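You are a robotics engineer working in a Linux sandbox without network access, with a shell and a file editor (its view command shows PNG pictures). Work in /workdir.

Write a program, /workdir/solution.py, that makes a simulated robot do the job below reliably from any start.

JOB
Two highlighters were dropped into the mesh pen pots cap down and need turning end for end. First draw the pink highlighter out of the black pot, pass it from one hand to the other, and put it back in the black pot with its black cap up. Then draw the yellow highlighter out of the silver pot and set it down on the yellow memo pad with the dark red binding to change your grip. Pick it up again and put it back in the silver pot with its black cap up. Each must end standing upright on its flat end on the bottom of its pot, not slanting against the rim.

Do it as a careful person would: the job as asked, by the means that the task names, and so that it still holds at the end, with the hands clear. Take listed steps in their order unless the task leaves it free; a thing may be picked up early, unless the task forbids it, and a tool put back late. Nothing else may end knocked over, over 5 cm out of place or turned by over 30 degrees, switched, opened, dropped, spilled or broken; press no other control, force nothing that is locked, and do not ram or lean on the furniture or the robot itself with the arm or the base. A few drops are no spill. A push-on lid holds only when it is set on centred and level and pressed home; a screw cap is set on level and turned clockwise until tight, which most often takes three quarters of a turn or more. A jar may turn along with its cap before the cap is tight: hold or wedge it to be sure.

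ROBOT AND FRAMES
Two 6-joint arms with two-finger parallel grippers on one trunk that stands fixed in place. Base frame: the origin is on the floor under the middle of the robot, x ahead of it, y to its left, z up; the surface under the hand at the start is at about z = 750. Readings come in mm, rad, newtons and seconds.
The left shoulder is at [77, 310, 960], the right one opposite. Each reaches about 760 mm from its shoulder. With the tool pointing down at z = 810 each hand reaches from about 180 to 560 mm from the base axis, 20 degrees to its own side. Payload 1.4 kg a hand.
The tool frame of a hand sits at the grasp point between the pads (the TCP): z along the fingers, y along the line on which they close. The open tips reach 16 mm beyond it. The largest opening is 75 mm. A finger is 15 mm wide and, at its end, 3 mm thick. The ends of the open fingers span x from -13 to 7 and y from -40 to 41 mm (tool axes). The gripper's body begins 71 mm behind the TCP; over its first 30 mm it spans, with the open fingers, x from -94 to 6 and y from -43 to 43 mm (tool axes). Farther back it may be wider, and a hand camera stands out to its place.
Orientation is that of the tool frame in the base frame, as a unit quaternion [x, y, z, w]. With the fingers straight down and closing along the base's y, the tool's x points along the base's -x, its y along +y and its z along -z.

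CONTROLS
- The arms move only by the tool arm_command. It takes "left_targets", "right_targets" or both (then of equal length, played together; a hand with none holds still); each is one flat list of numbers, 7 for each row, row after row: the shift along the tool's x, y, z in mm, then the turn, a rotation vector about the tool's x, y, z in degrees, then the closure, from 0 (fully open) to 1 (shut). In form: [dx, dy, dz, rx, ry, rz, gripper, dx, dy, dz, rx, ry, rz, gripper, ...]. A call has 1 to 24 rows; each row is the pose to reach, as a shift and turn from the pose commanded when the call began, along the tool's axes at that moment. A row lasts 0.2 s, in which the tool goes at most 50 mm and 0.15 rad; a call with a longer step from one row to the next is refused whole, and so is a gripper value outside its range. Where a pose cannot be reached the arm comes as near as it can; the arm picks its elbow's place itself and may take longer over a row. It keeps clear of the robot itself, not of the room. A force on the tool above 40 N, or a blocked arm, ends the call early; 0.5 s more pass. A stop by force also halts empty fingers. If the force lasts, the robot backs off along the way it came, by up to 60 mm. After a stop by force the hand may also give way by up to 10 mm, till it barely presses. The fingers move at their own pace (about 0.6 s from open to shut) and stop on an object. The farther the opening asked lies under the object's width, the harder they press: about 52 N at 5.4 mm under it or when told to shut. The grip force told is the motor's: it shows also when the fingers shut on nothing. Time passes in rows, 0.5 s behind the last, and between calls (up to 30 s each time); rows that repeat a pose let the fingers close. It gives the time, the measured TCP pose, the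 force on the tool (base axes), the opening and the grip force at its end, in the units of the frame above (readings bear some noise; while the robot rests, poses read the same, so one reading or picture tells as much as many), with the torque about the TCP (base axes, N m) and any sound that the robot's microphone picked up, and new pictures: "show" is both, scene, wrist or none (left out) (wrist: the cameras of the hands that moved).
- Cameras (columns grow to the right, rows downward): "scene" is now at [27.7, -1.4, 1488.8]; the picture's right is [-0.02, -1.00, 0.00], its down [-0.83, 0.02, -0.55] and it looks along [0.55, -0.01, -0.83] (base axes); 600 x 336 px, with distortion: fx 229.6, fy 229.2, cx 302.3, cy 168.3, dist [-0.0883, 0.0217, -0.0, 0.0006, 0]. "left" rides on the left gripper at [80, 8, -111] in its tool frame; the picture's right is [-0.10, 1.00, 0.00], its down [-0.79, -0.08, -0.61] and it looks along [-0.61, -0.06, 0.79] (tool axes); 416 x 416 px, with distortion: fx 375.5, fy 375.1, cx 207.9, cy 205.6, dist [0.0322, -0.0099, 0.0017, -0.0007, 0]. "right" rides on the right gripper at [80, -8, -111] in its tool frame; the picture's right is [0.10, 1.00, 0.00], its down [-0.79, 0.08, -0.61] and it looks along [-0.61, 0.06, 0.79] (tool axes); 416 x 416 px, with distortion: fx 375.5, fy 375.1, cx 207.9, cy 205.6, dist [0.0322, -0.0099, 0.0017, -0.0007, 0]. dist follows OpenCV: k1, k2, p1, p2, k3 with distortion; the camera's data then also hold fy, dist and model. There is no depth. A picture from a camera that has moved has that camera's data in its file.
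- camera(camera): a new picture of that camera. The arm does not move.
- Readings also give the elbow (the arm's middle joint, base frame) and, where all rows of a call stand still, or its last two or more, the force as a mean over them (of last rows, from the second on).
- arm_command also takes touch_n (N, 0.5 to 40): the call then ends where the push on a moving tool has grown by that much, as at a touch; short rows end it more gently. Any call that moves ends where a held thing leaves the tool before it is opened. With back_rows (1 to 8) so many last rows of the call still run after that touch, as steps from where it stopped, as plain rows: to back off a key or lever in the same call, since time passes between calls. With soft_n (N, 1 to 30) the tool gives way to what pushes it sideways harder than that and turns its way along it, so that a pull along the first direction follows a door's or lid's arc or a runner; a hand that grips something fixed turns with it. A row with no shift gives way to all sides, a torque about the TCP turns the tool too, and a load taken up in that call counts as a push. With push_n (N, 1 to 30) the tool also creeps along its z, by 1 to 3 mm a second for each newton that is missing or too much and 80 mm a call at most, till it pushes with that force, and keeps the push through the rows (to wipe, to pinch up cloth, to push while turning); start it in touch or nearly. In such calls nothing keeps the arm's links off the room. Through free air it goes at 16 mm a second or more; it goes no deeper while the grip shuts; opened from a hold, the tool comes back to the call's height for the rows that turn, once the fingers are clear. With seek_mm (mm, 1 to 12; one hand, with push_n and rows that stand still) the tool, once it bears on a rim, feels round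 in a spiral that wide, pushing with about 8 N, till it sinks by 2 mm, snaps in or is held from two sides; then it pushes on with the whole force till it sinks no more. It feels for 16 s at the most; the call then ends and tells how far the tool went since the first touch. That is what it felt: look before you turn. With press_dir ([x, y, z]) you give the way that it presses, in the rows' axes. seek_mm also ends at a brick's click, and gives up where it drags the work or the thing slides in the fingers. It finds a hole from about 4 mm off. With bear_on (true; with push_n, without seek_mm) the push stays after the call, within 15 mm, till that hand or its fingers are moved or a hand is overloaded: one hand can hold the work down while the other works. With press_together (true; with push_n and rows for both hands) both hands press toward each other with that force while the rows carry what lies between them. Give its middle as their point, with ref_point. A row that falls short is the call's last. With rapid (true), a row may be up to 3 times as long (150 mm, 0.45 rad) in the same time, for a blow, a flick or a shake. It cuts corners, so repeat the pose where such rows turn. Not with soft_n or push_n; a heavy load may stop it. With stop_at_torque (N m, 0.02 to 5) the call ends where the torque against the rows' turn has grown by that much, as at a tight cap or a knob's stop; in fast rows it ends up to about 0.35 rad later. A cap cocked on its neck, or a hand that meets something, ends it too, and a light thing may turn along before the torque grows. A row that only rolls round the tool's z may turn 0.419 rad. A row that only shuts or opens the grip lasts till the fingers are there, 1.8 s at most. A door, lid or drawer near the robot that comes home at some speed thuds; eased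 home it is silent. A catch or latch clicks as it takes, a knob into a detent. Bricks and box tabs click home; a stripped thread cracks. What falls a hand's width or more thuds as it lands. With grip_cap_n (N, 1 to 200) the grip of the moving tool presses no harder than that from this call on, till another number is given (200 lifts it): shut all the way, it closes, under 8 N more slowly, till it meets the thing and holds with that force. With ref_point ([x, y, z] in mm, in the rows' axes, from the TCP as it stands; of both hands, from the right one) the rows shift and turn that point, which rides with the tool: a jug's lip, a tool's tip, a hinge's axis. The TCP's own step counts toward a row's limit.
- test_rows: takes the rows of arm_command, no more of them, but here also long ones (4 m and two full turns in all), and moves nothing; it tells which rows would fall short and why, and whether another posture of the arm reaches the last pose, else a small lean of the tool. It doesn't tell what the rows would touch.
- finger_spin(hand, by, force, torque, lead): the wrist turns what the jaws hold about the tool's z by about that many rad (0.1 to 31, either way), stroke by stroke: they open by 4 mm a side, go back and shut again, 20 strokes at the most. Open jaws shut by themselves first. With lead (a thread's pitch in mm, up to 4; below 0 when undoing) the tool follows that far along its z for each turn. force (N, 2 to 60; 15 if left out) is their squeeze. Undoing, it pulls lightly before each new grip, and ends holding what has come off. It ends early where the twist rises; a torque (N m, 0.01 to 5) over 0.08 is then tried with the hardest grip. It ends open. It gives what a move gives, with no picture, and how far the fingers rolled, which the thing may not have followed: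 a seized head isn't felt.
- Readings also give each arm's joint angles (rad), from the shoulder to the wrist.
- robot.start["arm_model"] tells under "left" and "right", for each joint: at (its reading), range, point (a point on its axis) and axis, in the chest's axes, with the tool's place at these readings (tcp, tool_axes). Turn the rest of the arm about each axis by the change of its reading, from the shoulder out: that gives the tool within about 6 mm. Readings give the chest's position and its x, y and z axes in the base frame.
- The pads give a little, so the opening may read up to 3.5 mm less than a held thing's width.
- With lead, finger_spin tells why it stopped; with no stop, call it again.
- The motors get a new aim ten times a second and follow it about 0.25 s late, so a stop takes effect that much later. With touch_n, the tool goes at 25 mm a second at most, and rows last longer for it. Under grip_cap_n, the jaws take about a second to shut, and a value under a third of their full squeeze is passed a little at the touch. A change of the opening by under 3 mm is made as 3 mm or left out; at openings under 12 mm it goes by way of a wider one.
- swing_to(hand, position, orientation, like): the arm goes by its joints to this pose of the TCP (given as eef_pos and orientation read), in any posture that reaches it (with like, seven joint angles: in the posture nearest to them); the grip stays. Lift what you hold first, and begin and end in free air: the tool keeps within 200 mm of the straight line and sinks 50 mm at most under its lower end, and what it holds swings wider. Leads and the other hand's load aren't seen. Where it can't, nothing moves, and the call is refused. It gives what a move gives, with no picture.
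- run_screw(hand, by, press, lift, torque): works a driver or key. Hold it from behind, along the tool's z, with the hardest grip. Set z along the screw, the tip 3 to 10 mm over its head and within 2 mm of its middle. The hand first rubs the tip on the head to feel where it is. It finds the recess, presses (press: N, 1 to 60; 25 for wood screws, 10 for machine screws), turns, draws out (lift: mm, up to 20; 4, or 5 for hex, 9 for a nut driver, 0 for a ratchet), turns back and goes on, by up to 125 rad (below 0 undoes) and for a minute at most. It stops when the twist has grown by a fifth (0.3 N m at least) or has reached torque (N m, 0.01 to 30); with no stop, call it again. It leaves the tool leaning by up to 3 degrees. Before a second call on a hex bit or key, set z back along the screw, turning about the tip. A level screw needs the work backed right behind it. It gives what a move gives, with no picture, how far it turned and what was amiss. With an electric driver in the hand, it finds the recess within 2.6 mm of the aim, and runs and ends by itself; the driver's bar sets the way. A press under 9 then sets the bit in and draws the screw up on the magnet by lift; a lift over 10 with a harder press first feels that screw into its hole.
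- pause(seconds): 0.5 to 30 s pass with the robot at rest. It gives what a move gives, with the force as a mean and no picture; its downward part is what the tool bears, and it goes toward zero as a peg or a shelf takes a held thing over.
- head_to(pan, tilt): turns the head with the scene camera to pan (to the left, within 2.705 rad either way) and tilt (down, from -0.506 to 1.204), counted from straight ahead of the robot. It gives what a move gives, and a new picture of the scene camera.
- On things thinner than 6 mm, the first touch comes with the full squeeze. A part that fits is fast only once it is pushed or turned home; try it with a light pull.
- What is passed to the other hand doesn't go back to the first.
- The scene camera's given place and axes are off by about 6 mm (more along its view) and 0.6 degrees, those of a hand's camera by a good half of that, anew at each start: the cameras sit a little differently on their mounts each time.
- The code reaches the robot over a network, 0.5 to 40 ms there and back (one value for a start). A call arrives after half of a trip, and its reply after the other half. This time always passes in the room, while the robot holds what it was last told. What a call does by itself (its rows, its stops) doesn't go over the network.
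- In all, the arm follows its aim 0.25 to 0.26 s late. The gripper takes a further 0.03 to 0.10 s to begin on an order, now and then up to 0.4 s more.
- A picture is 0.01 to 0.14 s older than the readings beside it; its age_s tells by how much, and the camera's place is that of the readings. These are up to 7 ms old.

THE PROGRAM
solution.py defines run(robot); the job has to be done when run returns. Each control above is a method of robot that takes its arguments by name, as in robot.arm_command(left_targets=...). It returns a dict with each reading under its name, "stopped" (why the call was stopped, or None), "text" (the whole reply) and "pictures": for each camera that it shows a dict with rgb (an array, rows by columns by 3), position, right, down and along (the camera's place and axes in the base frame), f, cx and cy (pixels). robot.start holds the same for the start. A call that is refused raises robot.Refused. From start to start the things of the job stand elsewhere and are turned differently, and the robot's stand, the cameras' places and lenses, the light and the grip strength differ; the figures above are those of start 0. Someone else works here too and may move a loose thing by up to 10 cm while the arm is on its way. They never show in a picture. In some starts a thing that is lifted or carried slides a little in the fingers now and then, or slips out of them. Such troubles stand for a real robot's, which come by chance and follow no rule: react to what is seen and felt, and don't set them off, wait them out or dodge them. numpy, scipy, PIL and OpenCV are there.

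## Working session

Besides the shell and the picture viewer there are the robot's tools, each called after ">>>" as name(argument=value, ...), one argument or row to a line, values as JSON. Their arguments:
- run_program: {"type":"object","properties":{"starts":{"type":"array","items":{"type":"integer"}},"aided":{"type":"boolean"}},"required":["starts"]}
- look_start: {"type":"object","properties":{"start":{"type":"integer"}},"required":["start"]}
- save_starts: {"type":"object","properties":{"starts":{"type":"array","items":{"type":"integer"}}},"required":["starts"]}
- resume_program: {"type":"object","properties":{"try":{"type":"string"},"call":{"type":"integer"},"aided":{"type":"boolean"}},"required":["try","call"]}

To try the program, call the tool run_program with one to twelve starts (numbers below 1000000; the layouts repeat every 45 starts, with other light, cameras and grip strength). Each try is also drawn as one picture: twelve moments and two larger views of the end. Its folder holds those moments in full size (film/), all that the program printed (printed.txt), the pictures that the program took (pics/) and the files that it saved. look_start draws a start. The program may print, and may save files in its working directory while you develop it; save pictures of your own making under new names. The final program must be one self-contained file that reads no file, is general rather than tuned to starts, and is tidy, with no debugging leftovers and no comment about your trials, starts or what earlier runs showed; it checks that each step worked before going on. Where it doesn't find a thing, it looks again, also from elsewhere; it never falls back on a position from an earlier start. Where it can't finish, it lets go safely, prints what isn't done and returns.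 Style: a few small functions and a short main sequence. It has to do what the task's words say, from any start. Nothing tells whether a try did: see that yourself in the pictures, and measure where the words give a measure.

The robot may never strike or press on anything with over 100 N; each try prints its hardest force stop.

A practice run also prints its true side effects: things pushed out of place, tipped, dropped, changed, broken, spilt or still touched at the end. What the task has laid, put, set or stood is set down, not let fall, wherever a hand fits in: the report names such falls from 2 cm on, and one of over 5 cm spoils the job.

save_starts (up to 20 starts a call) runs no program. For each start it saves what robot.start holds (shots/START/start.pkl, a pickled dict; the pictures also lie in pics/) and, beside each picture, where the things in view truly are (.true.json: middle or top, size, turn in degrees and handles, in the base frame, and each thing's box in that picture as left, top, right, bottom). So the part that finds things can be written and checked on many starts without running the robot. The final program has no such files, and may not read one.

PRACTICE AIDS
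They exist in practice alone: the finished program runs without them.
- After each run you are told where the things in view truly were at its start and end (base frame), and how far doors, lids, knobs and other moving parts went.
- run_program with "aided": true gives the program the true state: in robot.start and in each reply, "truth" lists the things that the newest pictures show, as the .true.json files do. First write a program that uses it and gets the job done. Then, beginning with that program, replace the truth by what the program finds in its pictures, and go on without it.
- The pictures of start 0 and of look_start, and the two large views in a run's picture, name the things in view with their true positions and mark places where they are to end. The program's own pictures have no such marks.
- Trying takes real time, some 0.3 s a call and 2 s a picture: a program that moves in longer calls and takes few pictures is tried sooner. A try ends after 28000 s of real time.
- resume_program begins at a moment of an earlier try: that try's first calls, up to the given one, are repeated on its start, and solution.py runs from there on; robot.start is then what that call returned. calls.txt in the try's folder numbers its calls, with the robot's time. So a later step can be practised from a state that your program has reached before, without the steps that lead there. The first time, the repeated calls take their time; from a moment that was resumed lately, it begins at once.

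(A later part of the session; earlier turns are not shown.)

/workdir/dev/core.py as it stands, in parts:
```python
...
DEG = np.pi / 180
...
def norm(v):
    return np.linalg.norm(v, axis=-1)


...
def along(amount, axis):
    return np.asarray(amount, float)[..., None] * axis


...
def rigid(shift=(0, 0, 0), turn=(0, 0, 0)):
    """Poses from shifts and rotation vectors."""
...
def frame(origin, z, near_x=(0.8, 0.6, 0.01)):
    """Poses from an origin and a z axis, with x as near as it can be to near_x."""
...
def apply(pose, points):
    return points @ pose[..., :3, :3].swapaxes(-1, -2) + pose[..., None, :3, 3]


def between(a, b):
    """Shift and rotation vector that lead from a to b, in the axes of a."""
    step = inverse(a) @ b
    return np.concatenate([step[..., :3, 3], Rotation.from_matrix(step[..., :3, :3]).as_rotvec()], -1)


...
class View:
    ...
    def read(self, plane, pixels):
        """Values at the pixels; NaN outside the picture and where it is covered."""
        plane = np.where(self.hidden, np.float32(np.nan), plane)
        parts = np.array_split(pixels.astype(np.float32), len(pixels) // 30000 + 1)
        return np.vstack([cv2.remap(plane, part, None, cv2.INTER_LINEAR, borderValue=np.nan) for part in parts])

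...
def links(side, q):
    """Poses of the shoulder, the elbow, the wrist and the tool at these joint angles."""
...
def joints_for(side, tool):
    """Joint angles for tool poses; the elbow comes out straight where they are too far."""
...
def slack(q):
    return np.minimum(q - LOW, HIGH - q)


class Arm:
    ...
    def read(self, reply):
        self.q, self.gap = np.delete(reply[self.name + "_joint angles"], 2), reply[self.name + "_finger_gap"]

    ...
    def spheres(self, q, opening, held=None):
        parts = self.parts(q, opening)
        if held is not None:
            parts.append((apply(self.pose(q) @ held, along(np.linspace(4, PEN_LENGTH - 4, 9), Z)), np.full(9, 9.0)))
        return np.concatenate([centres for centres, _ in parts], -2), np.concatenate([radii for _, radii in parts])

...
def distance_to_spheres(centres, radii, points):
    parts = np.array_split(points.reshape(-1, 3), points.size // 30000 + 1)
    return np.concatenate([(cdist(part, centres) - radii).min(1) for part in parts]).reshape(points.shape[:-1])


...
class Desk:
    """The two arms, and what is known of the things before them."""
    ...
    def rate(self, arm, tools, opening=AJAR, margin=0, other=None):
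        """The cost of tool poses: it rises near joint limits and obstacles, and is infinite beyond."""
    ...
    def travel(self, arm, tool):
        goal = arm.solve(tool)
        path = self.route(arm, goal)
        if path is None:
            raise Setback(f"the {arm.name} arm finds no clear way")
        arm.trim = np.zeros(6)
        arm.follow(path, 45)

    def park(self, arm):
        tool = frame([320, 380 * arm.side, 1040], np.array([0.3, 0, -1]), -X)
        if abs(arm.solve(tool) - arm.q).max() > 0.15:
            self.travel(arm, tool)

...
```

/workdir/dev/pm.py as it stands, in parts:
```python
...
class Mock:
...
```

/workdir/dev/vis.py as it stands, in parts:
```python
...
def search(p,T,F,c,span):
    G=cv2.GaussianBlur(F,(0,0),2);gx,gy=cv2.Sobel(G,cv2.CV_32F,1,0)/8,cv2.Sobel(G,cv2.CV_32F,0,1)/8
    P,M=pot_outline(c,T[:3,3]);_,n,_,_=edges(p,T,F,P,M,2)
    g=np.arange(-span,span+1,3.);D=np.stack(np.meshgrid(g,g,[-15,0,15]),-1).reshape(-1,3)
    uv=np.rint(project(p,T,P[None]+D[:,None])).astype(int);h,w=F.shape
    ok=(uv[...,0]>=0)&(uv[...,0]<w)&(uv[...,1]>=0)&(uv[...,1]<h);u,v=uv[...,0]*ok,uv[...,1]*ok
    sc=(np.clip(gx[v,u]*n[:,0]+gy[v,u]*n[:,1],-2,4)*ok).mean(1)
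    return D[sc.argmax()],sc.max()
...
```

>>> run_program(
  starts=[0,2,3,4,5,6,8,9],
)

```text
start 0: the program ran to its end; ended at 363 s after 214 calls; force stops 0; side effects: none; picture: runs/013_start0/film.png
truly, at the start (base frame, mm): highlighter middle [467.0, 94.0, 816.0], turned 163.0 degrees; pen pot top [469.0, 103.0, 754.0], turned 163.0 degrees; highlighter middle [450.0, -138.0, 815.0], turned -169.0 degrees; memo pad middle [452.0, -19.0, 754.0], turned -94.0 degrees; artificial flower bunch middle [307.0, 511.0, 852.0], turned 4.0 degrees; marker cap middle [442.0, 515.0, 862.0], turned 83.0 degrees; marker cap middle [456.0, 515.0, 862.0], turned 90.0 degrees; flower pot middle [323.0, 528.0, 781.0], turned 4.0 degrees; marker cap middle [453.0, 557.0, 861.0], turned 180.0 degrees; black-capped marker middle [443.0, 496.0, 814.0], turned 83.0 degrees; pen pot middle [450.0, -130.0, 799.0], turned 0.0 degrees; blue-capped marker middle [456.0, 496.0, 814.0], turned 90.0 degrees; red-capped marker middle [454.0, 538.0, 814.0], turned 180.0 degrees; highlighter cap middle [450.0, -113.0, 773.0], turned -169.0 degrees; ballpoint cap middle [541.0, 459.0, 865.0], turned 90.0 degrees; ballpoint cap middle [541.0, 495.0, 862.0], turned 89.0 degrees
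truly, at the end (base frame, mm): highlighter middle [468.0, 103.0, 815.0], turned 95.0 degrees; pen pot top [469.0, 103.0, 754.0], turned 163.0 degrees; highlighter middle [448.0, -129.0, 815.0], turned -179.0 degrees; memo pad middle [451.0, -24.0, 754.0], turned -91.0 degrees; pen pot spare top [450.0, -130.0, 754.0], turned 0.0 degrees; artificial flower bunch middle [307.0, 511.0, 852.0], turned 4.0 degrees; marker cap middle [442.0, 515.0, 862.0], turned 83.0 degrees; marker cap middle [456.0, 515.0, 862.0], turned 90.0 degrees; ballpoint cap middle [541.0, 459.0, 865.0], turned 90.0 degrees; blue-capped marker middle [456.0, 496.0, 814.0], turned 90.0 degrees; flower pot middle [323.0, 528.0, 781.0], turned 4.0 degrees; red-capped marker middle [454.0, 538.0, 814.0], turned 180.0 degrees; pen stand middle [500.0, 509.0, 791.0], turned 0.0 degrees; highlighter cap middle [468.0, 103.0, 864.0], turned 95.0 degrees; highlighter cap middle [448.0, -129.0, 864.0], turned -179.0 degrees; pen pot middle [469.0, 103.0, 799.0], turned 163.0 degrees
[117] yellow highlighter: the pad has been moved
[121] yellow highlighter: the pad has been moved
[125] yellow highlighter: the pad has been moved
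[129] yellow highlighter: the pad has been moved
[213] Both highlighters stand cap up in their pots.

start 2: the program ran to its end; ended at 32 s after 15 calls; force stops 0; side effects: none; picture: runs/013_start2/film.png
truly, at the start (base frame, mm): highlighter middle [530.0, 238.0, 816.0], turned -49.0 degrees; pen pot top [523.0, 232.0, 754.0], turned -49.0 degrees; highlighter middle [498.0, -18.0, 815.0], turned 58.0 degrees; memo pad middle [356.0, 133.0, 754.0], turned 157.0 degrees; pen pot spare top [504.0, -24.0, 754.0], turned -133.0 degrees; pen pot middle [523.0, 232.0, 799.0], turned -49.0 degrees; highlighter cap middle [512.0, 221.0, 773.0], turned -49.0 degrees; pen pot middle [504.0, -24.0, 799.0], turned -133.0 degrees; highlighter cap middle [517.0, -35.0, 773.0], turned 58.0 degrees; artificial flower bunch middle [307.0, 561.0, 852.0], turned 4.0 degrees; ballpoint cap middle [541.0, 509.0, 865.0], turned 90.0 degrees; marker cap middle [442.0, 565.0, 862.0], turned 83.0 degrees; marker cap middle [456.0, 565.0, 862.0], turned 90.0 degrees; blue-capped marker middle [456.0, 546.0, 814.0], turned 90.0 degrees; ballpoint cap middle [541.0, 545.0, 862.0], turned 89.0 degrees; flower pot middle [323.0, 578.0, 781.0], turned 4.0 degrees
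truly, at the end (base frame, mm): highlighter middle [530.0, 238.0, 816.0], turned -49.0 degrees; pen pot top [523.0, 232.0, 754.0], turned -49.0 degrees; highlighter middle [498.0, -18.0, 815.0], turned 58.0 degrees; memo pad middle [356.0, 133.0, 754.0], turned 157.0 degrees; artificial flower bunch middle [307.0, 561.0, 852.0], turned 4.0 degrees; marker cap middle [442.0, 565.0, 862.0], turned 83.0 degrees; marker cap middle [456.0, 565.0, 862.0], turned 90.0 degrees; flower pot middle [323.0, 578.0, 781.0], turned 4.0 degrees; pen pot middle [523.0, 232.0, 799.0], turned -49.0 degrees; pen stand middle [500.0, 559.0, 791.0], turned 0.0 degrees; highlighter cap middle [512.0, 221.0, 773.0], turned -49.0 degrees; tumbler middle [575.0, -600.0, 795.0], turned 0.0 degrees; blue-capped fineliner pen middle [657.0, 478.0, 755.0], turned 114.0 degrees
[14] Stopped, as left arm: it fell short. Not done: pink and yellow highlighter.

start 3: the program ran to its end; ended at 430 s after 257 calls; force stops 0; side effects: none; picture: runs/013_start3/film.png
truly, at the start (base frame, mm): highlighter middle [611.0, 228.0, 816.0], turned -12.0 degrees; highlighter middle [552.0, -6.0, 815.0], turned -74.0 degrees; memo pad middle [397.0, 25.0, 754.0], turned 139.0 degrees; pen pot spare top [544.0, -7.0, 754.0], turned 95.0 degrees; highlighter cap middle [527.0, -9.0, 773.0], turned -74.0 degrees; pen pot middle [544.0, -7.0, 799.0], turned 95.0 degrees; pen pot middle [609.0, 219.0, 799.0], turned -12.0 degrees; highlighter cap middle [606.0, 204.0, 773.0], turned -12.0 degrees; artificial flower bunch middle [357.0, 561.0, 852.0], turned 4.0 degrees
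truly, at the end (base frame, mm): highlighter middle [610.0, 217.0, 815.0], turned -93.0 degrees; pen pot top [611.0, 219.0, 754.0], turned -25.0 degrees; highlighter middle [536.0, 114.0, 758.0], turned -142.0 degrees; memo pad middle [397.0, 25.0, 754.0], turned 140.0 degrees; pen pot spare top [544.0, -6.0, 754.0], turned 94.0 degrees; artificial flower bunch middle [357.0, 561.0, 852.0], turned 4.0 degrees; flower pot middle [373.0, 578.0, 781.0], turned 4.0 degrees; ballpoint cap middle [591.0, 509.0, 865.0], turned 90.0 degrees; ballpoint cap middle [611.0, 509.0, 865.0], turned 22.0 degrees; ballpoint cap middle [591.0, 545.0, 862.0], turned 89.0 degrees; highlighter cap middle [610.0, 217.0, 864.0], turned -93.0 degrees; ballpoint cap middle [614.0, 545.0, 862.0], turned 8.0 degrees; pen stand middle [550.0, 559.0, 791.0], turned 0.0 degrees; highlighter cap middle [505.0, 152.0, 758.0], turned -142.0 degrees; pen pot middle [611.0, 219.0, 799.0], turned -25.0 degrees
[198] yellow highlighter: the left hand missed the pen
[246] yellow highlighter: there is no way to set the yellow pen down
[247] yellow highlighter: there is no way to set the yellow pen down
[247] yellow highlighter: there is no way to set the yellow pen down
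[247] yellow highlighter: there is no way to set the yellow pen down
[247] yellow highlighter: there is no way to set the yellow pen down
[247] yellow highlighter: there is no way to set the yellow pen down
[247] yellow highlighter: there is no way to set the yellow pen down
[247] yellow highlighter: there is no way to set the yellow pen down
[247] yellow highlighter: there is no way to set the yellow pen down
[247] yellow highlighter: there is no way to set the yellow pen down
[247] yellow highlighter: there is no way to set the yellow pen down
[247] yellow highlighter: there is no way to set the yellow pen down
[247] yellow highlighter: there is no way to set the yellow pen down
[247] yellow highlighter: there is no way to set the yellow pen down
[247] yellow highlighter: there is no way to set the yellow pen down
[247] yellow highlighter: there is no way to set the yellow pen down
[247] yellow highlighter: there is no way to set the yellow pen down
[247] yellow highlighter: there is no way to set the yellow pen down
[247] yellow highlighter: there is no way to set the yellow pen down
[247] yellow highlighter: there is no way to set the yellow pen down
[247] yellow highlighter: there is no way to set the yellow pen down
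[247] yellow highlighter: there is no way to set the yellow pen down
[247] Stopped, as the yellow highlighter could not be made to stand. Not done: yellow highlighter.

start 4: the program ran to its end; ended at 325 s after 195 calls; force stops 0; side effects: none; picture: runs/013_start4/film.png
truly, at the start (base frame, mm): highlighter middle [417.0, 222.0, 816.0], turned 67.0 degrees; pen pot top [425.0, 219.0, 754.0], turned 67.0 degrees; highlighter middle [378.0, -75.0, 815.0], turned 18.0 degrees; memo pad middle [280.0, 152.0, 754.0], turned -86.0 degrees; pen pot spare top [379.0, -83.0, 754.0], turned -173.0 degrees; pen pot middle [425.0, 219.0, 799.0], turned 67.0 degrees; pen pot middle [379.0, -83.0, 799.0], turned -173.0 degrees; highlighter cap middle [440.0, 213.0, 773.0], turned 67.0 degrees; highlighter cap middle [381.0, -100.0, 773.0], turned 18.0 degrees; ballpoint cap middle [491.0, 509.0, 865.0], turned 90.0 degrees; ballpoint cap middle [511.0, 509.0, 865.0], turned 22.0 degrees; marker cap middle [392.0, 565.0, 862.0], turned 83.0 degrees; marker cap middle [406.0, 565.0, 862.0], turned 90.0 degrees; artificial flower bunch middle [257.0, 561.0, 852.0], turned 4.0 degrees; blue-capped marker middle [406.0, 546.0, 814.0], turned 90.0 degrees; ballpoint cap middle [491.0, 545.0, 862.0], turned 89.0 degrees
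truly, at the end (base frame, mm): highlighter middle [427.0, 215.0, 815.0], turned 130.0 degrees; highlighter middle [378.0, -83.0, 815.0], turned 26.0 degrees; memo pad middle [280.0, 152.0, 754.0], turned -86.0 degrees; pen pot spare top [379.0, -83.0, 754.0], turned -173.0 degrees; highlighter cap middle [427.0, 215.0, 864.0], turned 130.0 degrees; artificial flower bunch middle [257.0, 561.0, 852.0], turned 4.0 degrees; marker cap middle [392.0, 565.0, 862.0], turned 83.0 degrees; marker cap middle [406.0, 565.0, 862.0], turned 90.0 degrees; ballpoint cap middle [491.0, 545.0, 862.0], turned 89.0 degrees; blue-capped marker middle [406.0, 546.0, 814.0], turned 90.0 degrees; marker cap middle [403.0, 607.0, 861.0], turned 180.0 degrees; pen pot middle [427.0, 213.0, 799.0], turned 70.0 degrees; red-capped marker middle [404.0, 588.0, 814.0], turned 180.0 degrees; flower pot middle [273.0, 578.0, 781.0], turned 4.0 degrees; pen stand middle [450.0, 559.0, 791.0], turned 0.0 degrees; highlighter cap middle [378.0, -83.0, 864.0], turned 26.0 degrees
[110] yellow highlighter: left arm: it fell short
[165] yellow highlighter: left arm: it fell short
[194] Both highlighters stand cap up in their pots.

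start 5: the program ran to its end; ended at 270 s after 163 calls; force stops 0; side effects: none; picture: runs/013_start5/film.png
truly, at the start (base frame, mm): highlighter middle [451.0, 138.0, 816.0], turned -11.0 degrees; pen pot top [449.0, 129.0, 754.0], turned -11.0 degrees; highlighter middle [422.0, -156.0, 815.0], turned -94.0 degrees; memo pad middle [276.0, -169.0, 754.0], turned -163.0 degrees; pen pot spare top [414.0, -154.0, 754.0], turned 75.0 degrees; artificial flower bunch middle [257.0, 461.0, 852.0], turned 4.0 degrees; marker cap middle [392.0, 465.0, 862.0], turned 83.0 degrees; marker cap middle [406.0, 465.0, 862.0], turned 90.0 degrees; marker cap middle [403.0, 507.0, 861.0], turned 180.0 degrees; flower pot middle [273.0, 478.0, 781.0], turned 4.0 degrees; black-capped marker middle [393.0, 446.0, 814.0], turned 83.0 degrees; blue-capped marker middle [406.0, 446.0, 814.0], turned 90.0 degrees; red-capped marker middle [404.0, 488.0, 814.0], turned 180.0 degrees; ballpoint cap middle [491.0, 409.0, 865.0], turned 90.0 degrees; ballpoint cap middle [491.0, 445.0, 862.0], turned 89.0 degrees; ballpoint cap middle [511.0, 409.0, 865.0], turned 22.0 degrees
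truly, at the end (base frame, mm): highlighter middle [449.0, 132.0, 815.0], turned 120.0 degrees; pen pot top [449.0, 129.0, 754.0], turned -11.0 degrees; highlighter middle [414.0, -152.0, 815.0], turned 58.0 degrees; memo pad middle [276.0, -169.0, 754.0], turned -163.0 degrees; pen pot spare top [414.0, -154.0, 754.0], turned 75.0 degrees; marker cap middle [392.0, 465.0, 862.0], turned 83.0 degrees; artificial flower bunch middle [257.0, 461.0, 852.0], turned 4.0 degrees; marker cap middle [406.0, 465.0, 862.0], turned 90.0 degrees; marker cap middle [403.0, 507.0, 861.0], turned 180.0 degrees; ballpoint cap middle [491.0, 409.0, 865.0], turned 90.0 degrees; ballpoint cap middle [491.0, 445.0, 862.0], turned 89.0 degrees; ballpoint cap middle [511.0, 409.0, 865.0], turned 22.0 degrees; blue-capped marker middle [406.0, 446.0, 814.0], turned 90.0 degrees; ballpoint cap middle [514.0, 445.0, 862.0], turned 8.0 degrees; red-capped marker middle [404.0, 488.0, 814.0], turned 180.0 degrees; flower pot middle [273.0, 478.0, 781.0], turned 4.0 degrees
[152] yellow highlighter: right arm: it fell short
[162] Both highlighters stand cap up in their pots.

start 6: the program ran to its end; ended at 279 s after 175 calls; force stops 0; side effects: none; picture: runs/013_start6/film.png
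truly, at the start (base frame, mm): highlighter middle [476.0, 209.0, 816.0], turned -83.0 degrees; pen pot top [467.0, 208.0, 754.0], turned -83.0 degrees; highlighter middle [399.0, -107.0, 815.0], turned 45.0 degrees; memo pad middle [289.0, 110.0, 754.0], turned 99.0 degrees; pen pot middle [404.0, -114.0, 799.0], turned -146.0 degrees; pen pot middle [467.0, 208.0, 799.0], turned -83.0 degrees; highlighter cap middle [452.0, 205.0, 773.0], turned -83.0 degrees; highlighter cap middle [414.0, -128.0, 773.0], turned 45.0 degrees; ballpoint cap middle [491.0, 459.0, 865.0], turned 90.0 degrees; artificial flower bunch middle [257.0, 511.0, 852.0], turned 4.0 degrees; marker cap middle [392.0, 515.0, 862.0], turned 83.0 degrees; ballpoint cap middle [511.0, 459.0, 865.0], turned 22.0 degrees; marker cap middle [406.0, 515.0, 862.0], turned 90.0 degrees; black-capped marker middle [393.0, 496.0, 814.0], turned 83.0 degrees; blue-capped marker middle [406.0, 496.0, 814.0], turned 90.0 degrees; ballpoint cap middle [491.0, 495.0, 862.0], turned 89.0 degrees
truly, at the end (base frame, mm): highlighter middle [470.0, 206.0, 815.0], turned 91.0 degrees; pen pot top [467.0, 208.0, 754.0], turned -83.0 degrees; highlighter middle [402.0, -116.0, 815.0], turned 2.0 degrees; memo pad middle [289.0, 110.0, 754.0], turned 99.0 degrees; artificial flower bunch middle [257.0, 511.0, 852.0], turned 4.0 degrees; marker cap middle [392.0, 515.0, 862.0], turned 83.0 degrees; marker cap middle [406.0, 515.0, 862.0], turned 90.0 degrees; ballpoint cap middle [491.0, 459.0, 865.0], turned 90.0 degrees; marker cap middle [403.0, 557.0, 861.0], turned 180.0 degrees; black-capped marker middle [393.0, 496.0, 814.0], turned 83.0 degrees; ballpoint cap middle [511.0, 459.0, 865.0], turned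 22.0 degrees; blue-capped marker middle [406.0, 496.0, 814.0], turned 90.0 degrees; ballpoint cap middle [514.0, 495.0, 862.0], turned 8.0 degrees; highlighter cap middle [470.0, 206.0, 864.0], turned 91.0 degrees; red-capped marker middle [404.0, 538.0, 814.0], turned 180.0 degrees; flower pot middle [273.0, 528.0, 781.0], turned 4.0 degrees
[174] Both highlighters stand cap up in their pots.

start 8: the program ran to its end; ended at 326 s after 202 calls; force stops 0; side effects: none; picture: runs/013_start8/film.png
truly, at the start (base frame, mm): highlighter middle [610.0, 258.0, 816.0], turned -163.0 degrees; pen pot top [607.0, 267.0, 754.0], turned -162.0 degrees; highlighter middle [554.0, 3.0, 815.0], turned -19.0 degrees; memo pad middle [457.0, 166.0, 754.0], turned -89.0 degrees; pen pot spare top [550.0, -4.0, 754.0], turned 151.0 degrees; artificial flower bunch middle [357.0, 561.0, 852.0], turned 4.0 degrees; pen pot middle [550.0, -4.0, 799.0], turned 151.0 degrees; highlighter cap middle [542.0, -19.0, 773.0], turned -19.0 degrees; marker cap middle [492.0, 565.0, 862.0], turned 83.0 degrees; pen pot middle [607.0, 267.0, 799.0], turned -162.0 degrees; marker cap middle [506.0, 565.0, 862.0], turned 90.0 degrees; highlighter cap middle [602.0, 282.0, 773.0], turned -163.0 degrees; flower pot middle [373.0, 578.0, 781.0], turned 4.0 degrees; marker cap middle [503.0, 607.0, 861.0], turned 180.0 degrees; red-capped marker middle [504.0, 588.0, 814.0], turned 180.0 degrees
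truly, at the end (base frame, mm): highlighter middle [595.0, 264.0, 815.0], turned -74.0 degrees; pen pot top [596.0, 261.0, 754.0], turned -134.0 degrees; highlighter middle [547.0, -6.0, 815.0], turned 35.0 degrees; memo pad middle [457.0, 166.0, 754.0], turned -89.0 degrees; pen pot spare top [550.0, -4.0, 754.0], turned 151.0 degrees; artificial flower bunch middle [357.0, 561.0, 852.0], turned 4.0 degrees; marker cap middle [492.0, 565.0, 862.0], turned 83.0 degrees; marker cap middle [506.0, 565.0, 862.0], turned 90.0 degrees; flower pot middle [373.0, 578.0, 781.0], turned 4.0 degrees; ballpoint cap middle [591.0, 509.0, 865.0], turned 90.0 degrees; highlighter cap middle [595.0, 264.0, 864.0], turned -74.0 degrees; ballpoint cap middle [611.0, 509.0, 865.0], turned 22.0 degrees; pen stand middle [550.0, 559.0, 791.0], turned 0.0 degrees; pen pot middle [596.0, 261.0, 799.0], turned -134.0 degrees; tumbler middle [625.0, -600.0, 795.0], turned 0.0 degrees
[108] yellow highlighter: the yellow pen is not where it was
[201] Both highlighters stand cap up in their pots.

start 9: the program ran to its end; ended at 352 s after 210 calls; force stops 0; side effects: none; picture: runs/013_start9/film.png
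truly, at the start (base frame, mm): highlighter middle [607.0, 242.0, 816.0], turned -152.0 degrees; highlighter middle [570.0, -61.0, 815.0], turned -66.0 degrees; memo pad middle [471.0, 83.0, 754.0], turned -66.0 degrees; pen pot spare top [562.0, -63.0, 754.0], turned 103.0 degrees; artificial flower bunch middle [357.0, 561.0, 852.0], turned 4.0 degrees; flower pot middle [373.0, 578.0, 781.0], turned 4.0 degrees; marker cap middle [492.0, 565.0, 862.0], turned 83.0 degrees; marker cap middle [506.0, 565.0, 862.0], turned 90.0 degrees; marker cap middle [503.0, 607.0, 861.0], turned 180.0 degrees; black-capped marker middle [493.0, 546.0, 814.0], turned 83.0 degrees; blue-capped marker middle [506.0, 546.0, 814.0], turned 90.0 degrees; red-capped marker middle [504.0, 588.0, 814.0], turned 180.0 degrees; highlighter cap middle [546.0, -67.0, 773.0], turned -66.0 degrees; pen pot middle [562.0, -63.0, 799.0], turned 103.0 degrees; ballpoint cap middle [591.0, 509.0, 865.0], turned 90.0 degrees; pen stand middle [550.0, 559.0, 791.0], turned 0.0 degrees
truly, at the end (base frame, mm): highlighter middle [596.0, 248.0, 815.0], turned -104.0 degrees; pen pot top [596.0, 244.0, 754.0], turned -137.0 degrees; highlighter middle [558.0, -66.0, 815.0], turned -1.0 degrees; memo pad middle [471.0, 83.0, 754.0], turned -66.0 degrees; pen pot spare top [562.0, -63.0, 754.0], turned 103.0 degrees; artificial flower bunch middle [357.0, 561.0, 852.0], turned 4.0 degrees; marker cap middle [506.0, 565.0, 862.0], turned 90.0 degrees; flower pot middle [373.0, 578.0, 781.0], turned 4.0 degrees; ballpoint cap middle [591.0, 509.0, 865.0], turned 90.0 degrees; highlighter cap middle [596.0, 248.0, 864.0], turned -104.0 degrees; ballpoint cap middle [611.0, 509.0, 865.0], turned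 22.0 degrees; ballpoint cap middle [614.0, 545.0, 862.0], turned 8.0 degrees; pen stand middle [550.0, 559.0, 791.0], turned 0.0 degrees; ballpoint pen middle [607.0, 527.0, 816.0], turned 22.0 degrees; pen pot middle [596.0, 244.0, 799.0], turned -137.0 degrees; ballpoint pen middle [610.0, 567.0, 814.0], turned 8.0 degrees
[154] yellow highlighter: left arm: the pen slipped out
[178] yellow highlighter: the silver pot has been moved
[209] Both highlighters stand cap up in their pots.
```

```bash
cd /workdir/dev; cat > t8.py <<'E'
import pickle,sys,numpy as np
from core import *
np.set_printoptions(precision=2,suppress=True,linewidth=200)
for run,i in ((2,14),(4,110),(4,165),(5,152)):
    LOG,CASES=pickle.load(open(f'../runs/013_start{run}/log.pkl','rb'))
    print('==',run,i)
    for j in (i-2,i-1):
        n,k,r=LOG[j];h='left' if 'left_targets' in k else 'right';side=1 if h=='left' else -1;rows=np.reshape(k[h+'_targets'],(-1,7))
        q=np.delete(r[h+'_joint angles'],2);q0=np.delete(LOG[j-1][2][h+'_joint angles'],2)
        T0=links(side,q0)[-1];T1=T0@rigid(rows[:,:3],rows[:,3:6]*DEG);Q=joints_for(side,T1)
        print(j,h,len(rows),'dt %.1f'%(r['t']-LOG[j-1][2]['t']),'from',q0,'to',Q[-1],'got',q,'\n    tcp',r[h+'_eef_pos'],T1[-1,:3,3],'min slack',slack(Q).min(0),'|',r['text'].split('t: ')[0][:200], r['text'].split('tilt:')[-1][16:300])
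E
python3 t8.py
```

```text
== 2 14
12 left 1 dt 0.8 from [-0.13  0.42  1.66  0.87  1.01  1.68] to [-0.13  0.42  1.66  0.87  1.01  1.68] got [-0.13  0.42  1.66  0.87  1.01  1.68] 
    tcp [484.2, 228.5, 947.7] [483.84 228.1  947.74] min slack [2.45 1.64 1.14 0.66 0.81 0.38] |  
13 left 20 dt 4.1 from [-0.13  0.42  1.66  0.87  1.01  1.68] to [ 0.33 -0.96  2.52  1.06  1.47 -0.35] got [ 0.21 -0.69  2.37  0.99  1.36  0.  ] 
    tcp [219.4, 229.8, 967.0] [185.02 254.52 945.07] min slack [2.48 0.57 0.28 0.48 0.84 0.47] |  
== 4 110
108 right 11 dt 2.7 from [0.8  0.31 1.53 0.77 1.14 0.71] to [ 1.02  0.5   1.73  0.41  1.28 -0.5 ] got [ 1.01  0.51  1.73  0.4   1.28 -0.5 ] 
    tcp [278.8, 103.9, 857.7] [277.92 103.56 858.31] min slack [2.   1.55 1.07 0.82 0.96 1.46] |  
109 left 8 dt 1.9 from [-0.3  -0.07  1.64  1.3   1.5  -0.29] to [ 0.47 -0.85  2.57  1.06  1.52 -0.2 ] got [ 0.31 -0.72  2.38  1.13  1.51 -0.24] 
    tcp [191.2, 257.4, 955.9] [164.62 247.27 917.8 ] min slack [2.39 0.68 0.23 0.27 1.31 1.79] |  
== 4 165
163 left 7 dt 1.9 from [ 0.71  0.25  1.8   0.17  1.01 -0.39] to [ 0.69  0.42  2.04 -0.22  0.99 -0.41] got [ 0.69  0.39  2.04 -0.23  0.99 -0.4 ] 
    tcp [381.6, -65.7, 891.6] [381.17 -63.84 879.68] min slack [2.31 1.64 0.76 1.32 0.79 1.65] |  
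164 left 3 dt 1.2 from [ 0.69  0.39  2.04 -0.23  0.99 -0.4 ] to [ 0.71  0.4   2.03 -0.24  1.01 -0.39] got [ 0.7   0.41  2.04 -0.23  0.99 -0.4 ] 
    tcp [379.5, -66.9, 886.8] [381.26 -72.1  891.23] min slack [2.31 1.65 0.76 1.3  0.8  1.66] |  
== 5 152
150 right 2 dt 1.6 from [ 0.7   0.2   2.36 -0.11  2.46  0.68] to [ 0.7   0.2   2.36 -0.11  2.46  0.68] got [ 0.7   0.2   2.36 -0.11  2.46  0.67] 
    tcp [405.4, -154.1, 869.3] [ 405.38 -153.72  869.41] min slack [2.32 1.74 0.44 1.42 0.48 1.38] |  
151 right 5 dt 1.2 from [ 0.7   0.2   2.36 -0.11  2.46  0.67] to [0.91 0.03 2.31 0.33 2.58 0.96] got [0.84 0.09 2.35 0.17 2.54 0.86] 
    tcp [364.6, -138.9, 892.9] [ 345.7  -130.79  911.52] min slack [2.11 1.56 0.44 1.2  0.36 1.09] |  
```

```bash
cd /workdir/dev; cat > t8.py <<'E'
import pickle,sys,numpy as np
from core import *
np.set_printoptions(precision=2,suppress=True,linewidth=200)
for run,j in ((2,13),(4,109),(4,164),(5,151)):
    LOG,CASES=pickle.load(open(f'../runs/013_start{run}/log.pkl','rb'))
    n,k,r=LOG[j];h='left' if 'left_targets' in k else 'right'
    print('==',run,j,r['stopped'],[l for l in r['text'].split('\n') if not l.startswith(('left_','right_','chest','head','t:')) or l.startswith((h+'_force',h+'_elbow'))])
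E
python3 t8.py; grep -n -B8 -A6 "fell short" ../runs/013_start4/trace.txt | cut -c1-170 | tail -17
```

```text
== 2 13 None ['left_force: [-0.3, 0.4, -1.6]', 'left_elbow: [-84.9, 332.2, 1163.0]', "left hand out of reach, approached as far as the arm can: row 16 (row 16: the arm would meet the robot's body; short by 5.0 mm and 0.052 rad)", "left joints allow a turn about the tool's z of: [2.094, -1.92]"]
== 4 109 None ['left_force: [2.2, 2.0, 3.3]', 'left_elbow: [-86.2, 346.9, 1159.0]', "left hand out of reach, approached as far as the arm can: row 6 (row 6: the arm would meet the robot's body; short by 10.0 mm and 0.035 rad)", "left joints allow a turn about the tool's z of: [1.396, 0.0]"]
== 4 164 None ['left_force: [-2.5, 3.2, 0.1]', 'left_elbow: [155.1, 220.0, 1202.9]', "left joints allow a turn about the tool's z of: [1.571, -2.443]"]
== 5 151 None ['right_force: [2.2, 4.4, -0.8]', 'right_elbow: [88.9, -268.1, 1222.9]', 'right hand out of reach, approached as far as the arm can: row 3 (row 3: the arm would meet the other arm; short by 5.0 mm and 0.0 rad)', "right joints allow a turn about the tool's z of: [1.222, 0.0]"]
90-[116 206s]  held right alpha -62.5 skew 0.5 end [ 0.5 -1.1  5.6] flat
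--
114-[151 253s]  grip left 0.0 gap 13.8
115-[153 256s]  glide left miss [-1.4  1.6 -4.7  0.2  0.1  0.1] tol 10 at [275.7 209.1 889.8]
116-[153 256s] PUT left yellow silver pot
117-[153 256s]  plan set the yellow pen down 0.2 [0, 28]
118-[157 265s]  fit 63 silver pot share 0.63 moved [-3.  -3.3  1.4 -0.3  0.3 -0.2] [372.  -88.3 751.4]
119-[159 266s]  fit 64 yellow share 0.60 moved [ 2.  -4.2  0.8 -0.4  0.1 -0.1] mid[374.5 -86.4 911.4] ax[-2.5 -6.6 99.8] tilt 4.0
120-[159 266s]  held left alpha 60.1 skew -0.4 end [-9.4 -0.2  7.4] cap
121-[163 271s]  glide left miss [-2.5  0.6 -0.7 -0.  -0.6 -0.2] tol 3 at [370.  -77.8 990. ]
122:[165 274s] PRINT yellow highlighter: left arm: it fell short
123-[165 274s] RECOVER
124-[166 276s]  glide left miss [-2.  -2.8 -6.4  0.3  0.1  0.3] tol 10 at [370.  -77.8 990. ]
125-[166 276s] PUT left yellow silver pot
126-[166 276s]  plan set the yellow pen down 0.2 [0, 28]
127-[170 282s]  fit 66 silver pot share 0.64 moved [ 1.7  1.6 -0.2 -0.4  0.3 -0.1] [371.7 -88.4 749.8]
128-[172 283s]  fit 67 yellow share 0.57 moved [ 0.1  0.7  3.4  0.4  0.1 -0. ] mid[375.4 -92.5 925.9] ax[ -0.7  -0.2 100. ] tilt 0.4
```

```bash
cd /workdir; cat > solution.py <<'E'
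import sys,pickle
sys.path.insert(0, '/workdir/dev')
import core
from core import *
def run(robot):
    desk=Desk(robot);rng=np.random.default_rng(int(abs(robot.start['left_eef_pos'][0])*10));out=[]
    for a in desk.arms: desk.park(a)
    def probe(arm,kind,lo,hi,n):
        for i in range(n):
            while True:
                tool=frame(rng.uniform(lo,hi),rng.normal(size=3)*.7-.7*Z+.3*X,rng.normal(size=3));q=joints_for(arm.side,tool)
                if slack(q).min()>.06 and abs(q-arm.q).max()<2.5:
                    c,r=arm.spheres(q,75)
                    if kind=='body' or (distance_to_spheres(*arm.other.spheres(arm.other.q,75),c)-r).min()<20: break
            Q=np.linspace(arm.aim,q,25)[1:];rows=between(links(arm.side,arm.aim)[-1],links(arm.side,Q)[-1])
            rows=np.c_[rows[:,:3],rows[:,3:]/DEG,np.zeros(24)]
            try: t=robot.test_rows(**{arm.name+'_targets':rows.ravel().tolist()})['text']
            except robot.Refused as e: t='REF'+str(e)
            out.append((kind,arm.side,Q,arm.other.q,t))
    L,R=desk.arms
    probe(L,'body',[100,-100,770],[260,380,1080],90);probe(R,'body',[100,-380,770],[260,100,1080],30)
    for k in range(8):
        arm=desk.arms[k%2];desk.park(arm)
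        while True:
            tool=frame(rng.uniform([300,-150,930],[500,150,1000]),rng.normal(size=3)*.6-Z+.4*X,rng.normal(size=3))
            if np.isfinite(desk.rate(arm.other,tool[None],75,30,arm)[0]):break
        desk.travel(arm.other,tool);probe(arm,'arm',[200,-300,850],[560,300,1100],20)
    pickle.dump(out,open('probe.pkl','wb'));print(out[0][-1][:400])
E
```

```text
(no output)
```

>>> run_program(
  starts=[2],
  aided=true,
)

```text
start 2: the program ran to its end; ended at 62 s after 297 calls; force stops 0; side effects: none; picture: runs/014_start2/film.png
truly, at the start (base frame, mm): highlighter middle [530.0, 238.0, 816.0], turned -49.0 degrees; pen pot top [523.0, 232.0, 754.0], turned -49.0 degrees; highlighter middle [498.0, -18.0, 815.0], turned 58.0 degrees; memo pad middle [356.0, 133.0, 754.0], turned 157.0 degrees; pen pot spare top [504.0, -24.0, 754.0], turned -133.0 degrees; pen pot middle [523.0, 232.0, 799.0], turned -49.0 degrees; highlighter cap middle [512.0, 221.0, 773.0], turned -49.0 degrees; pen pot middle [504.0, -24.0, 799.0], turned -133.0 degrees; highlighter cap middle [517.0, -35.0, 773.0], turned 58.0 degrees; artificial flower bunch middle [307.0, 561.0, 852.0], turned 4.0 degrees; ballpoint cap middle [541.0, 509.0, 865.0], turned 90.0 degrees; marker cap middle [442.0, 565.0, 862.0], turned 83.0 degrees; marker cap middle [456.0, 565.0, 862.0], turned 90.0 degrees; blue-capped marker middle [456.0, 546.0, 814.0], turned 90.0 degrees; ballpoint cap middle [541.0, 545.0, 862.0], turned 89.0 degrees; flower pot middle [323.0, 578.0, 781.0], turned 4.0 degrees
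truly, at the end (base frame, mm): highlighter middle [530.0, 238.0, 816.0], turned -49.0 degrees; pen pot top [523.0, 232.0, 754.0], turned -49.0 degrees; highlighter middle [498.0, -18.0, 815.0], turned 58.0 degrees; memo pad middle [356.0, 133.0, 754.0], turned 157.0 degrees; pen pot spare top [504.0, -24.0, 754.0], turned -133.0 degrees; pen pot middle [504.0, -24.0, 799.0], turned -133.0 degrees; highlighter cap middle [517.0, -35.0, 773.0], turned 58.0 degrees; ruled sheet middle [635.0, -230.0, 750.0], its own corners [[569.0, -120.0, 750.0], [554.0, -330.0, 750.0], [701.0, -340.0, 750.0], [716.0, -130.0, 750.0]], 100% lying open; highlighter cap middle [512.0, 221.0, 773.0], turned -49.0 degrees; pen pot middle [523.0, 232.0, 799.0], turned -49.0 degrees; tumbler middle [575.0, -600.0, 795.0], turned 0.0 degrees
every row is in reach
```

```bash
cd /workdir/dev; cat > t9.py <<'E'
import pickle,re,collections
from core import *
from pm import Mock
np.set_printoptions(precision=0,suppress=True,linewidth=200)
D=pickle.load(open('../runs/014_start2/probe.pkl','rb'))
print(collections.Counter((k,re.sub(r'[\d.]+','#',t)[:110]) for k,s,Q,o,t in D).most_common(12))
d=Desk(Mock(2));names=['f']*34+['palm']*9+['stalk']*4+['wrist']*2+['fore']*3+['up']*3
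for k,s,Q,o,t in D:
    m=re.search(r'row (\d+): the arm would meet (.*?);',t)
    if not m: continue
    arm=d.arms[s<0];i=int(m[1])-1;c,r=arm.spheres(Q[i],75)
    if 'other' in m[2]:
        co,ro=arm.other.spheres(o,75);G=cdist(c,co)-r[:,None]-ro;a,b=np.unravel_index(G.argmin(),G.shape)
        c0,_=arm.spheres(Q[max(i-1,0)],75);print('A%d/%d %s-%s'%((cdist(c0,co)-r[:,None]-ro).min(),G.min(),names[a],names[b]),end='; ')
print()
for k,s,Q,o,t in D:
    m=re.search(r'row (\d+): the arm would meet (.*?);',t)
    if m and 'other' not in m[2]:
        arm=d.arms[s<0];i=int(m[1])-1;c,r=arm.spheres(Q[i],75);j=np.argmin((c[:,0]-r)[:49]);print(m[2][-4:],names[j],c[j]*[1,s,1],int(r[j]),'q2 %.2f q3 %.2f'%tuple(Q[i][1:3]),end='; ')
E
python3 t9.py
```

```text
[(('body', 'every row is in reach'), 69), (('arm', 'every row is in reach'), 40), (('arm', 'right hand would fall short: row #, #, #, #, #, #, #, # (row #: the arm would meet the other arm; short by # m'), 10), (('arm', 'left hand would fall short: row #, #, #, # (row #: the arm would meet the other arm; short by # mm and # rad; '), 8), (('arm', 'right hand would fall short: row #, #, #, #, #, # (row #: the arm would meet the other arm; short by # mm and '), 8), (('body', "left hand would fall short: row #, # (row #: the arm would meet the robot's body; short by # mm and # rad; no "), 7), (('body', "left hand would fall short: row #, #, #, #, #, # (row #: the arm would meet the robot's body; short by # mm an"), 7), (('arm', 'left hand would fall short: row #, #, #, #, #, #, #, # (row #: the arm would meet the other arm; short by # mm'), 7), (('arm', 'right hand would fall short: row #, #, #, #, #, #, #, #, # (row #: the arm would meet the other arm; short by '), 7), (('arm', 'left hand would fall short: row #, #, #, #, # (row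 #: the arm would meet the other arm; short by # mm and # ra'), 6), (('arm', 'left hand would fall short: row #, #, # (row #: the arm would meet the other arm; short by # mm and # rad; no '), 6), (('arm', 'right hand would fall short: row #, #, #, #, #, #, #, #, #, #, # (row #: the arm would meet the other arm; sho'), 6)]
A6/-3 wrist-f; A-5/-18 stalk-palm; A-52/-41 stalk-stalk; A12/-7 fore-stalk; A-28/-47 wrist-stalk; A-1/-21 fore-stalk; A-26/-21 palm-f; A-23/-41 stalk-stalk; A1/-17 f-palm; A5/0 wrist-stalk; A-9/-16 palm-stalk; A25/11 fore-stalk; A-38/-39 wrist-stalk; A-13/-29 wrist-stalk; A-17/-25 palm-f; A47/15 palm-palm; A23/2 wrist-f; A-8/-18 wrist-f; A17/-7 f-f; A-48/-45 f-palm; A69/42 wrist-wrist; A-1/-13 f-palm; A6/3 f-f; A16/-11 wrist-f; A1/-11 palm-f; A6/-19 palm-f; A-31/-26 f-palm; A-25/-20 f-palm; A13/-11 wrist-f; A-24/-33 palm-f; A-35/-39 f-palm; A-21/-29 f-palm; A2/-13 f-wrist; A1/-23 wrist-f; A-46/-54 palm-palm; A-38/-43 palm-palm; A27/1 wrist-f; A43/29 palm-f; A-2/-20 palm-f; A-22/-21 palm-palm; A-4/-20 palm-f; A-13/-6 f-palm; A-38/-51 palm-palm; A0/0 palm-f; A-9/-23 palm-f; A-29/-16 palm-palm; A-14/-17 palm-f; A-27/-25 stalk-palm; A-47/-51 palm-palm; A-29/-40 palm-f; A5/-9 palm-f; A-46/-46 palm-palm; A-9/-22 stalk-f; A-4/-18 wrist-f; A-30/-33 stalk-f; A-2/-14 palm-f; A-23/-29 wrist-f; A-29/-32 palm-f; A-23/-36 palm-f; A-13/-19 palm-f; A-36/-32 palm-f; A-6/-14 palm-f; A-54/-52 stalk-palm; A-39/-28 f-palm; A-20/-16 palm-stalk; A-15/-35 palm-f; A-15/-15 stalk-f; A-16/-27 palm-f; A-31/-40 f-palm; A3/-27 palm-stalk; A-37/-59 palm-stalk; A-30/-36 stalk-stalk; A-27/-29 f-palm; A-29/-37 palm-f; A-35/-34 palm-f; A-7/-17 f-palm; A6/-21 palm-f; A-16/-22 f-palm; A21/9 stalk-palm; A-19/-24 palm-f; A-28/-41 palm-f; A14/-5 wrist-f; A-21/-25 f-palm; A-20/-30 palm-f; A-34/-44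 palm-palm; A14/-15 palm-f; A-29/-29 palm-f; A-5/-26 palm-palm; A-17/-17 f-palm; A50/29 palm-wrist; A5/-15 f-palm; A-23/-24 palm-palm; A37/18 f-palm; A-16/-28 palm-palm; A-17/-30 palm-palm; A25/6 f-palm; A13/-3 palm-palm; A4/-10 wrist-f; A3/-12 f-palm; A37/23 wrist-palm; A4/-13 palm-f; A52/34 wrist-palm; A13/-10 palm-palm; A-24/-39 palm-palm; A-21/-19 palm-f; A-25/-38 palm-f; A-25/-41 palm-f; A-1/-21 palm-f; A-19/-33 f-palm; A-39/-57 stalk-palm; A11/5 palm-f; A-30/-26 palm-palm; A-5/-20 fore-f; A-24/-41 palm-f; A-5/-32 stalk-f; A-43/-51 palm-palm; A-17/-30 wrist-f; A-33/-35 stalk-palm; A-8/-19 palm-f; A-9/-13 palm-f; 
body stalk [ 103.  377. 1050.] 32 q2 -0.69 q3 2.49; body f [105. 367. 862.] 1 q2 0.13 q3 2.42; body stalk [125. 126. 911.] 32 q2 0.16 q3 2.32; body stalk [  -8.   60. 1010.] 32 q2 0.04 q3 1.80; body wrist [  71.   58. 1034.] 48 q2 0.20 q3 2.44; body wrist [137. -77. 975.] 48 q2 0.76 q3 1.64; body stalk [ 87.  35. 892.] 32 q2 0.15 q3 2.46; body wrist [  36.  223. 1138.] 48 q2 -0.83 q3 2.46; body stalk [156. 270. 934.] 32 q2 0.18 q3 2.51; body wrist [ 140.  -27. 1045.] 48 q2 0.45 q3 2.01; body stalk [  42.  208. 1006.] 32 q2 -1.09 q3 2.58; body stalk [ 87. 118. 909.] 32 q2 0.26 q3 2.23; body stalk [ 77. 227. 964.] 32 q2 -0.30 q3 2.44; body stalk [ 95. -70. 910.] 32 q2 0.95 q3 1.24; body stalk [169. 294. 963.] 32 q2 0.61 q3 2.35; body wrist [ 100.   96. 1025.] 48 q2 -0.04 q3 2.51; body f [132.  91. 887.] 14 q2 0.39 q3 2.06; body stalk [ 82. 104. 919.] 32 q2 0.63 q3 1.88; body stalk [149.  21. 991.] 32 q2 0.71 q3 1.63; body stalk [122.  95. 862.] 32 q2 0.66 q3 1.97; body stalk [  31.  261. 1042.] 32 q2 -0.32 q3 2.37; body f [ 84. 184. 943.] 14 q2 0.10 q3 2.32; body wrist [  90.  273. 1183.] 48 q2 -0.98 q3 2.49; body stalk [ 52. 181. 985.] 32 q2 0.51 q3 2.17; body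 stalk [114. 416. 957.] 32 q2 0.48 q3 2.20; body wrist [ 105.   -5. 1007.] 48 q2 0.47 q3 2.18; body stalk [ 161.  151. 1023.] 32 q2 0.57 q3 1.92; body wrist [ 119.  -27. 1071.] 48 q2 0.38 q3 1.99; body wrist [  68.  177. 1184.] 48 q2 -0.60 q3 2.39; body f [ 46. 148. 902.] 12 q2 0.28 q3 2.29; body wrist [ 146.   64. 1037.] 48 q2 0.21 q3 2.40; body wrist [167.  47. 973.] 48 q2 0.40 q3 2.25; body wrist [ 136.  320. 1172.] 48 q2 -0.81 q3 2.50; body stalk [ 111.  239. 1026.] 32 q2 0.10 q3 2.33; body stalk [186. 348. 975.] 32 q2 0.89 q3 2.39; body wrist [  10.  -36. 1106.] 48 q2 0.23 q3 1.86; body wrist [  15.   54. 1031.] 48 q2 0.06 q3 2.38; body stalk [ 64. -49. 865.] 32 q2 0.75 q3 1.49; body stalk [ 87.  42. 933.] 32 q2 0.38 q3 2.02; body f [ 78. -94. 920.] 12 q2 0.85 q3 1.27; body f [161. 178. 848.] 1 q2 0.50 q3 2.03; body wrist [  20.   70. 1040.] 48 q2 -0.00 q3 2.39; body stalk [119. 158. 861.] 32 q2 0.16 q3 2.43; body wrist [119. -34. 955.] 48 q2 0.71 q3 2.05; body stalk [ 69. 220. 979.] 32 q2 -0.65 q3 2.58; body stalk [182. 136. 965.] 32 q2 0.84 q3 1.83; body stalk [109. 123. 972.] 32 q2 0.37 q3 2.13; 
```

```bash
cd /workdir/dev; cat > t9.py <<'E'
import pickle,re,collections
from core import *
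from pm import Mock
np.set_printoptions(precision=2,suppress=True,linewidth=200)
D=pickle.load(open('../runs/014_start2/probe.pkl','rb'))
d=Desk(Mock(2));names=['f']*34+['palm']*9+['stalk']*4+['wrist']*2+['fore']*3+['up']*3
LOG,_=pickle.load(open('../runs/013_start5/log.pkl','rb'));r=LOG[151][2];L,R=d.arms;L.read(r);R.read(r)
(c,rr),(co,ro)=R.spheres(R.q,55),L.spheres(L.q,75);G=cdist(c,co)-rr[:,None]-ro;a,b=np.unravel_index(G.argmin(),G.shape);print(G.min(),names[a],names[b],L.q,R.q,c[a],co[b])
LOG,_=pickle.load(open('../runs/013_start4/log.pkl','rb'))
for j in range(156,165): print(j,[l[:150] for l in LOG[j][2]['text'].split('\n') if 'reach' in l])
# link-frame data
pos=[];neg=[]
for k,s,Q,o,t in D:
    m=re.search(r'row (\d+): the arm would meet (.*?);',t);i=int(m[1])-1 if m else 24
    if not m and 'every' not in t: continue
    neg+=[(s,q,o) for q in Q[max(0,i-4):i]]
    if m: pos.append((s,Q[i],o,'other' in m[2]))
def hand(s,q): c,r=d.arms[s<0].spheres(q,75);return c*[1,s,1],r
def own(s,q):
    c,r=hand(s,q);sh=links(1,q)[0];p=apply(sh,along(np.linspace(0,264,9),Z));p=np.r_[p,[[60,300,z] for z in (850,890,930)]]
    return (cdist(c[:47],p)-r[:47,None]).min()
def box(s,q,xb,yb,zb):
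    c,r=hand(s,q);return (norm(np.maximum([-999,-yb,0]-c,c-[xb,yb,zb]).clip(0))-r)[:49].min()
P=[p for p in pos if not p[3]]
for xb,yb,zb,ro in ((100,170,2000,60),(120,170,2000,70),(120,200,2000,70),(130,200,1100,80),(130,200,2000,90),(110,250,2000,80)):
    f=lambda s,q:min(own(s,q)-ro,box(s,q,xb,yb,zb))
    v=np.array([f(*p[:2]) for p in P]);w=np.array([f(*n[:2]) for n in neg]);print(xb,yb,zb,ro,np.sort(v)[-8:].round(),(w<0).mean())
E
python3 t9.py
```

```text
50.684775734069916 palm f [ 0.69  0.    2.02  0.38  1.38 -0.92] [0.84 0.09 2.35 0.17 2.54 0.86] [ 248.4   -86.96 1014.  ] [ 296.12    2.06 1032.47]
156 []
157 []
158 []
159 []
160 []
161 []
162 []
163 []
164 []
100 170 2000 60 [ 8.  9.  9. 17. 18. 19. 28. 60.] 0.21014492753623187
120 170 2000 70 [-3. -2. -2. -1. -1. -1. 18. 40.] 0.276268115942029
120 200 2000 70 [-3. -2. -2. -1. -1. -1. 18. 39.] 0.27898550724637683
130 200 1100 80 [-13. -12. -12. -11. -11. -11.   8.  29.] 0.3125
130 200 2000 90 [-22. -21. -21. -13. -12. -11.  -2.  29.] 0.322463768115942
110 250 2000 80 [-12. -11. -11.   7.   8.   8.   9.  49.] 0.2708333333333333
```

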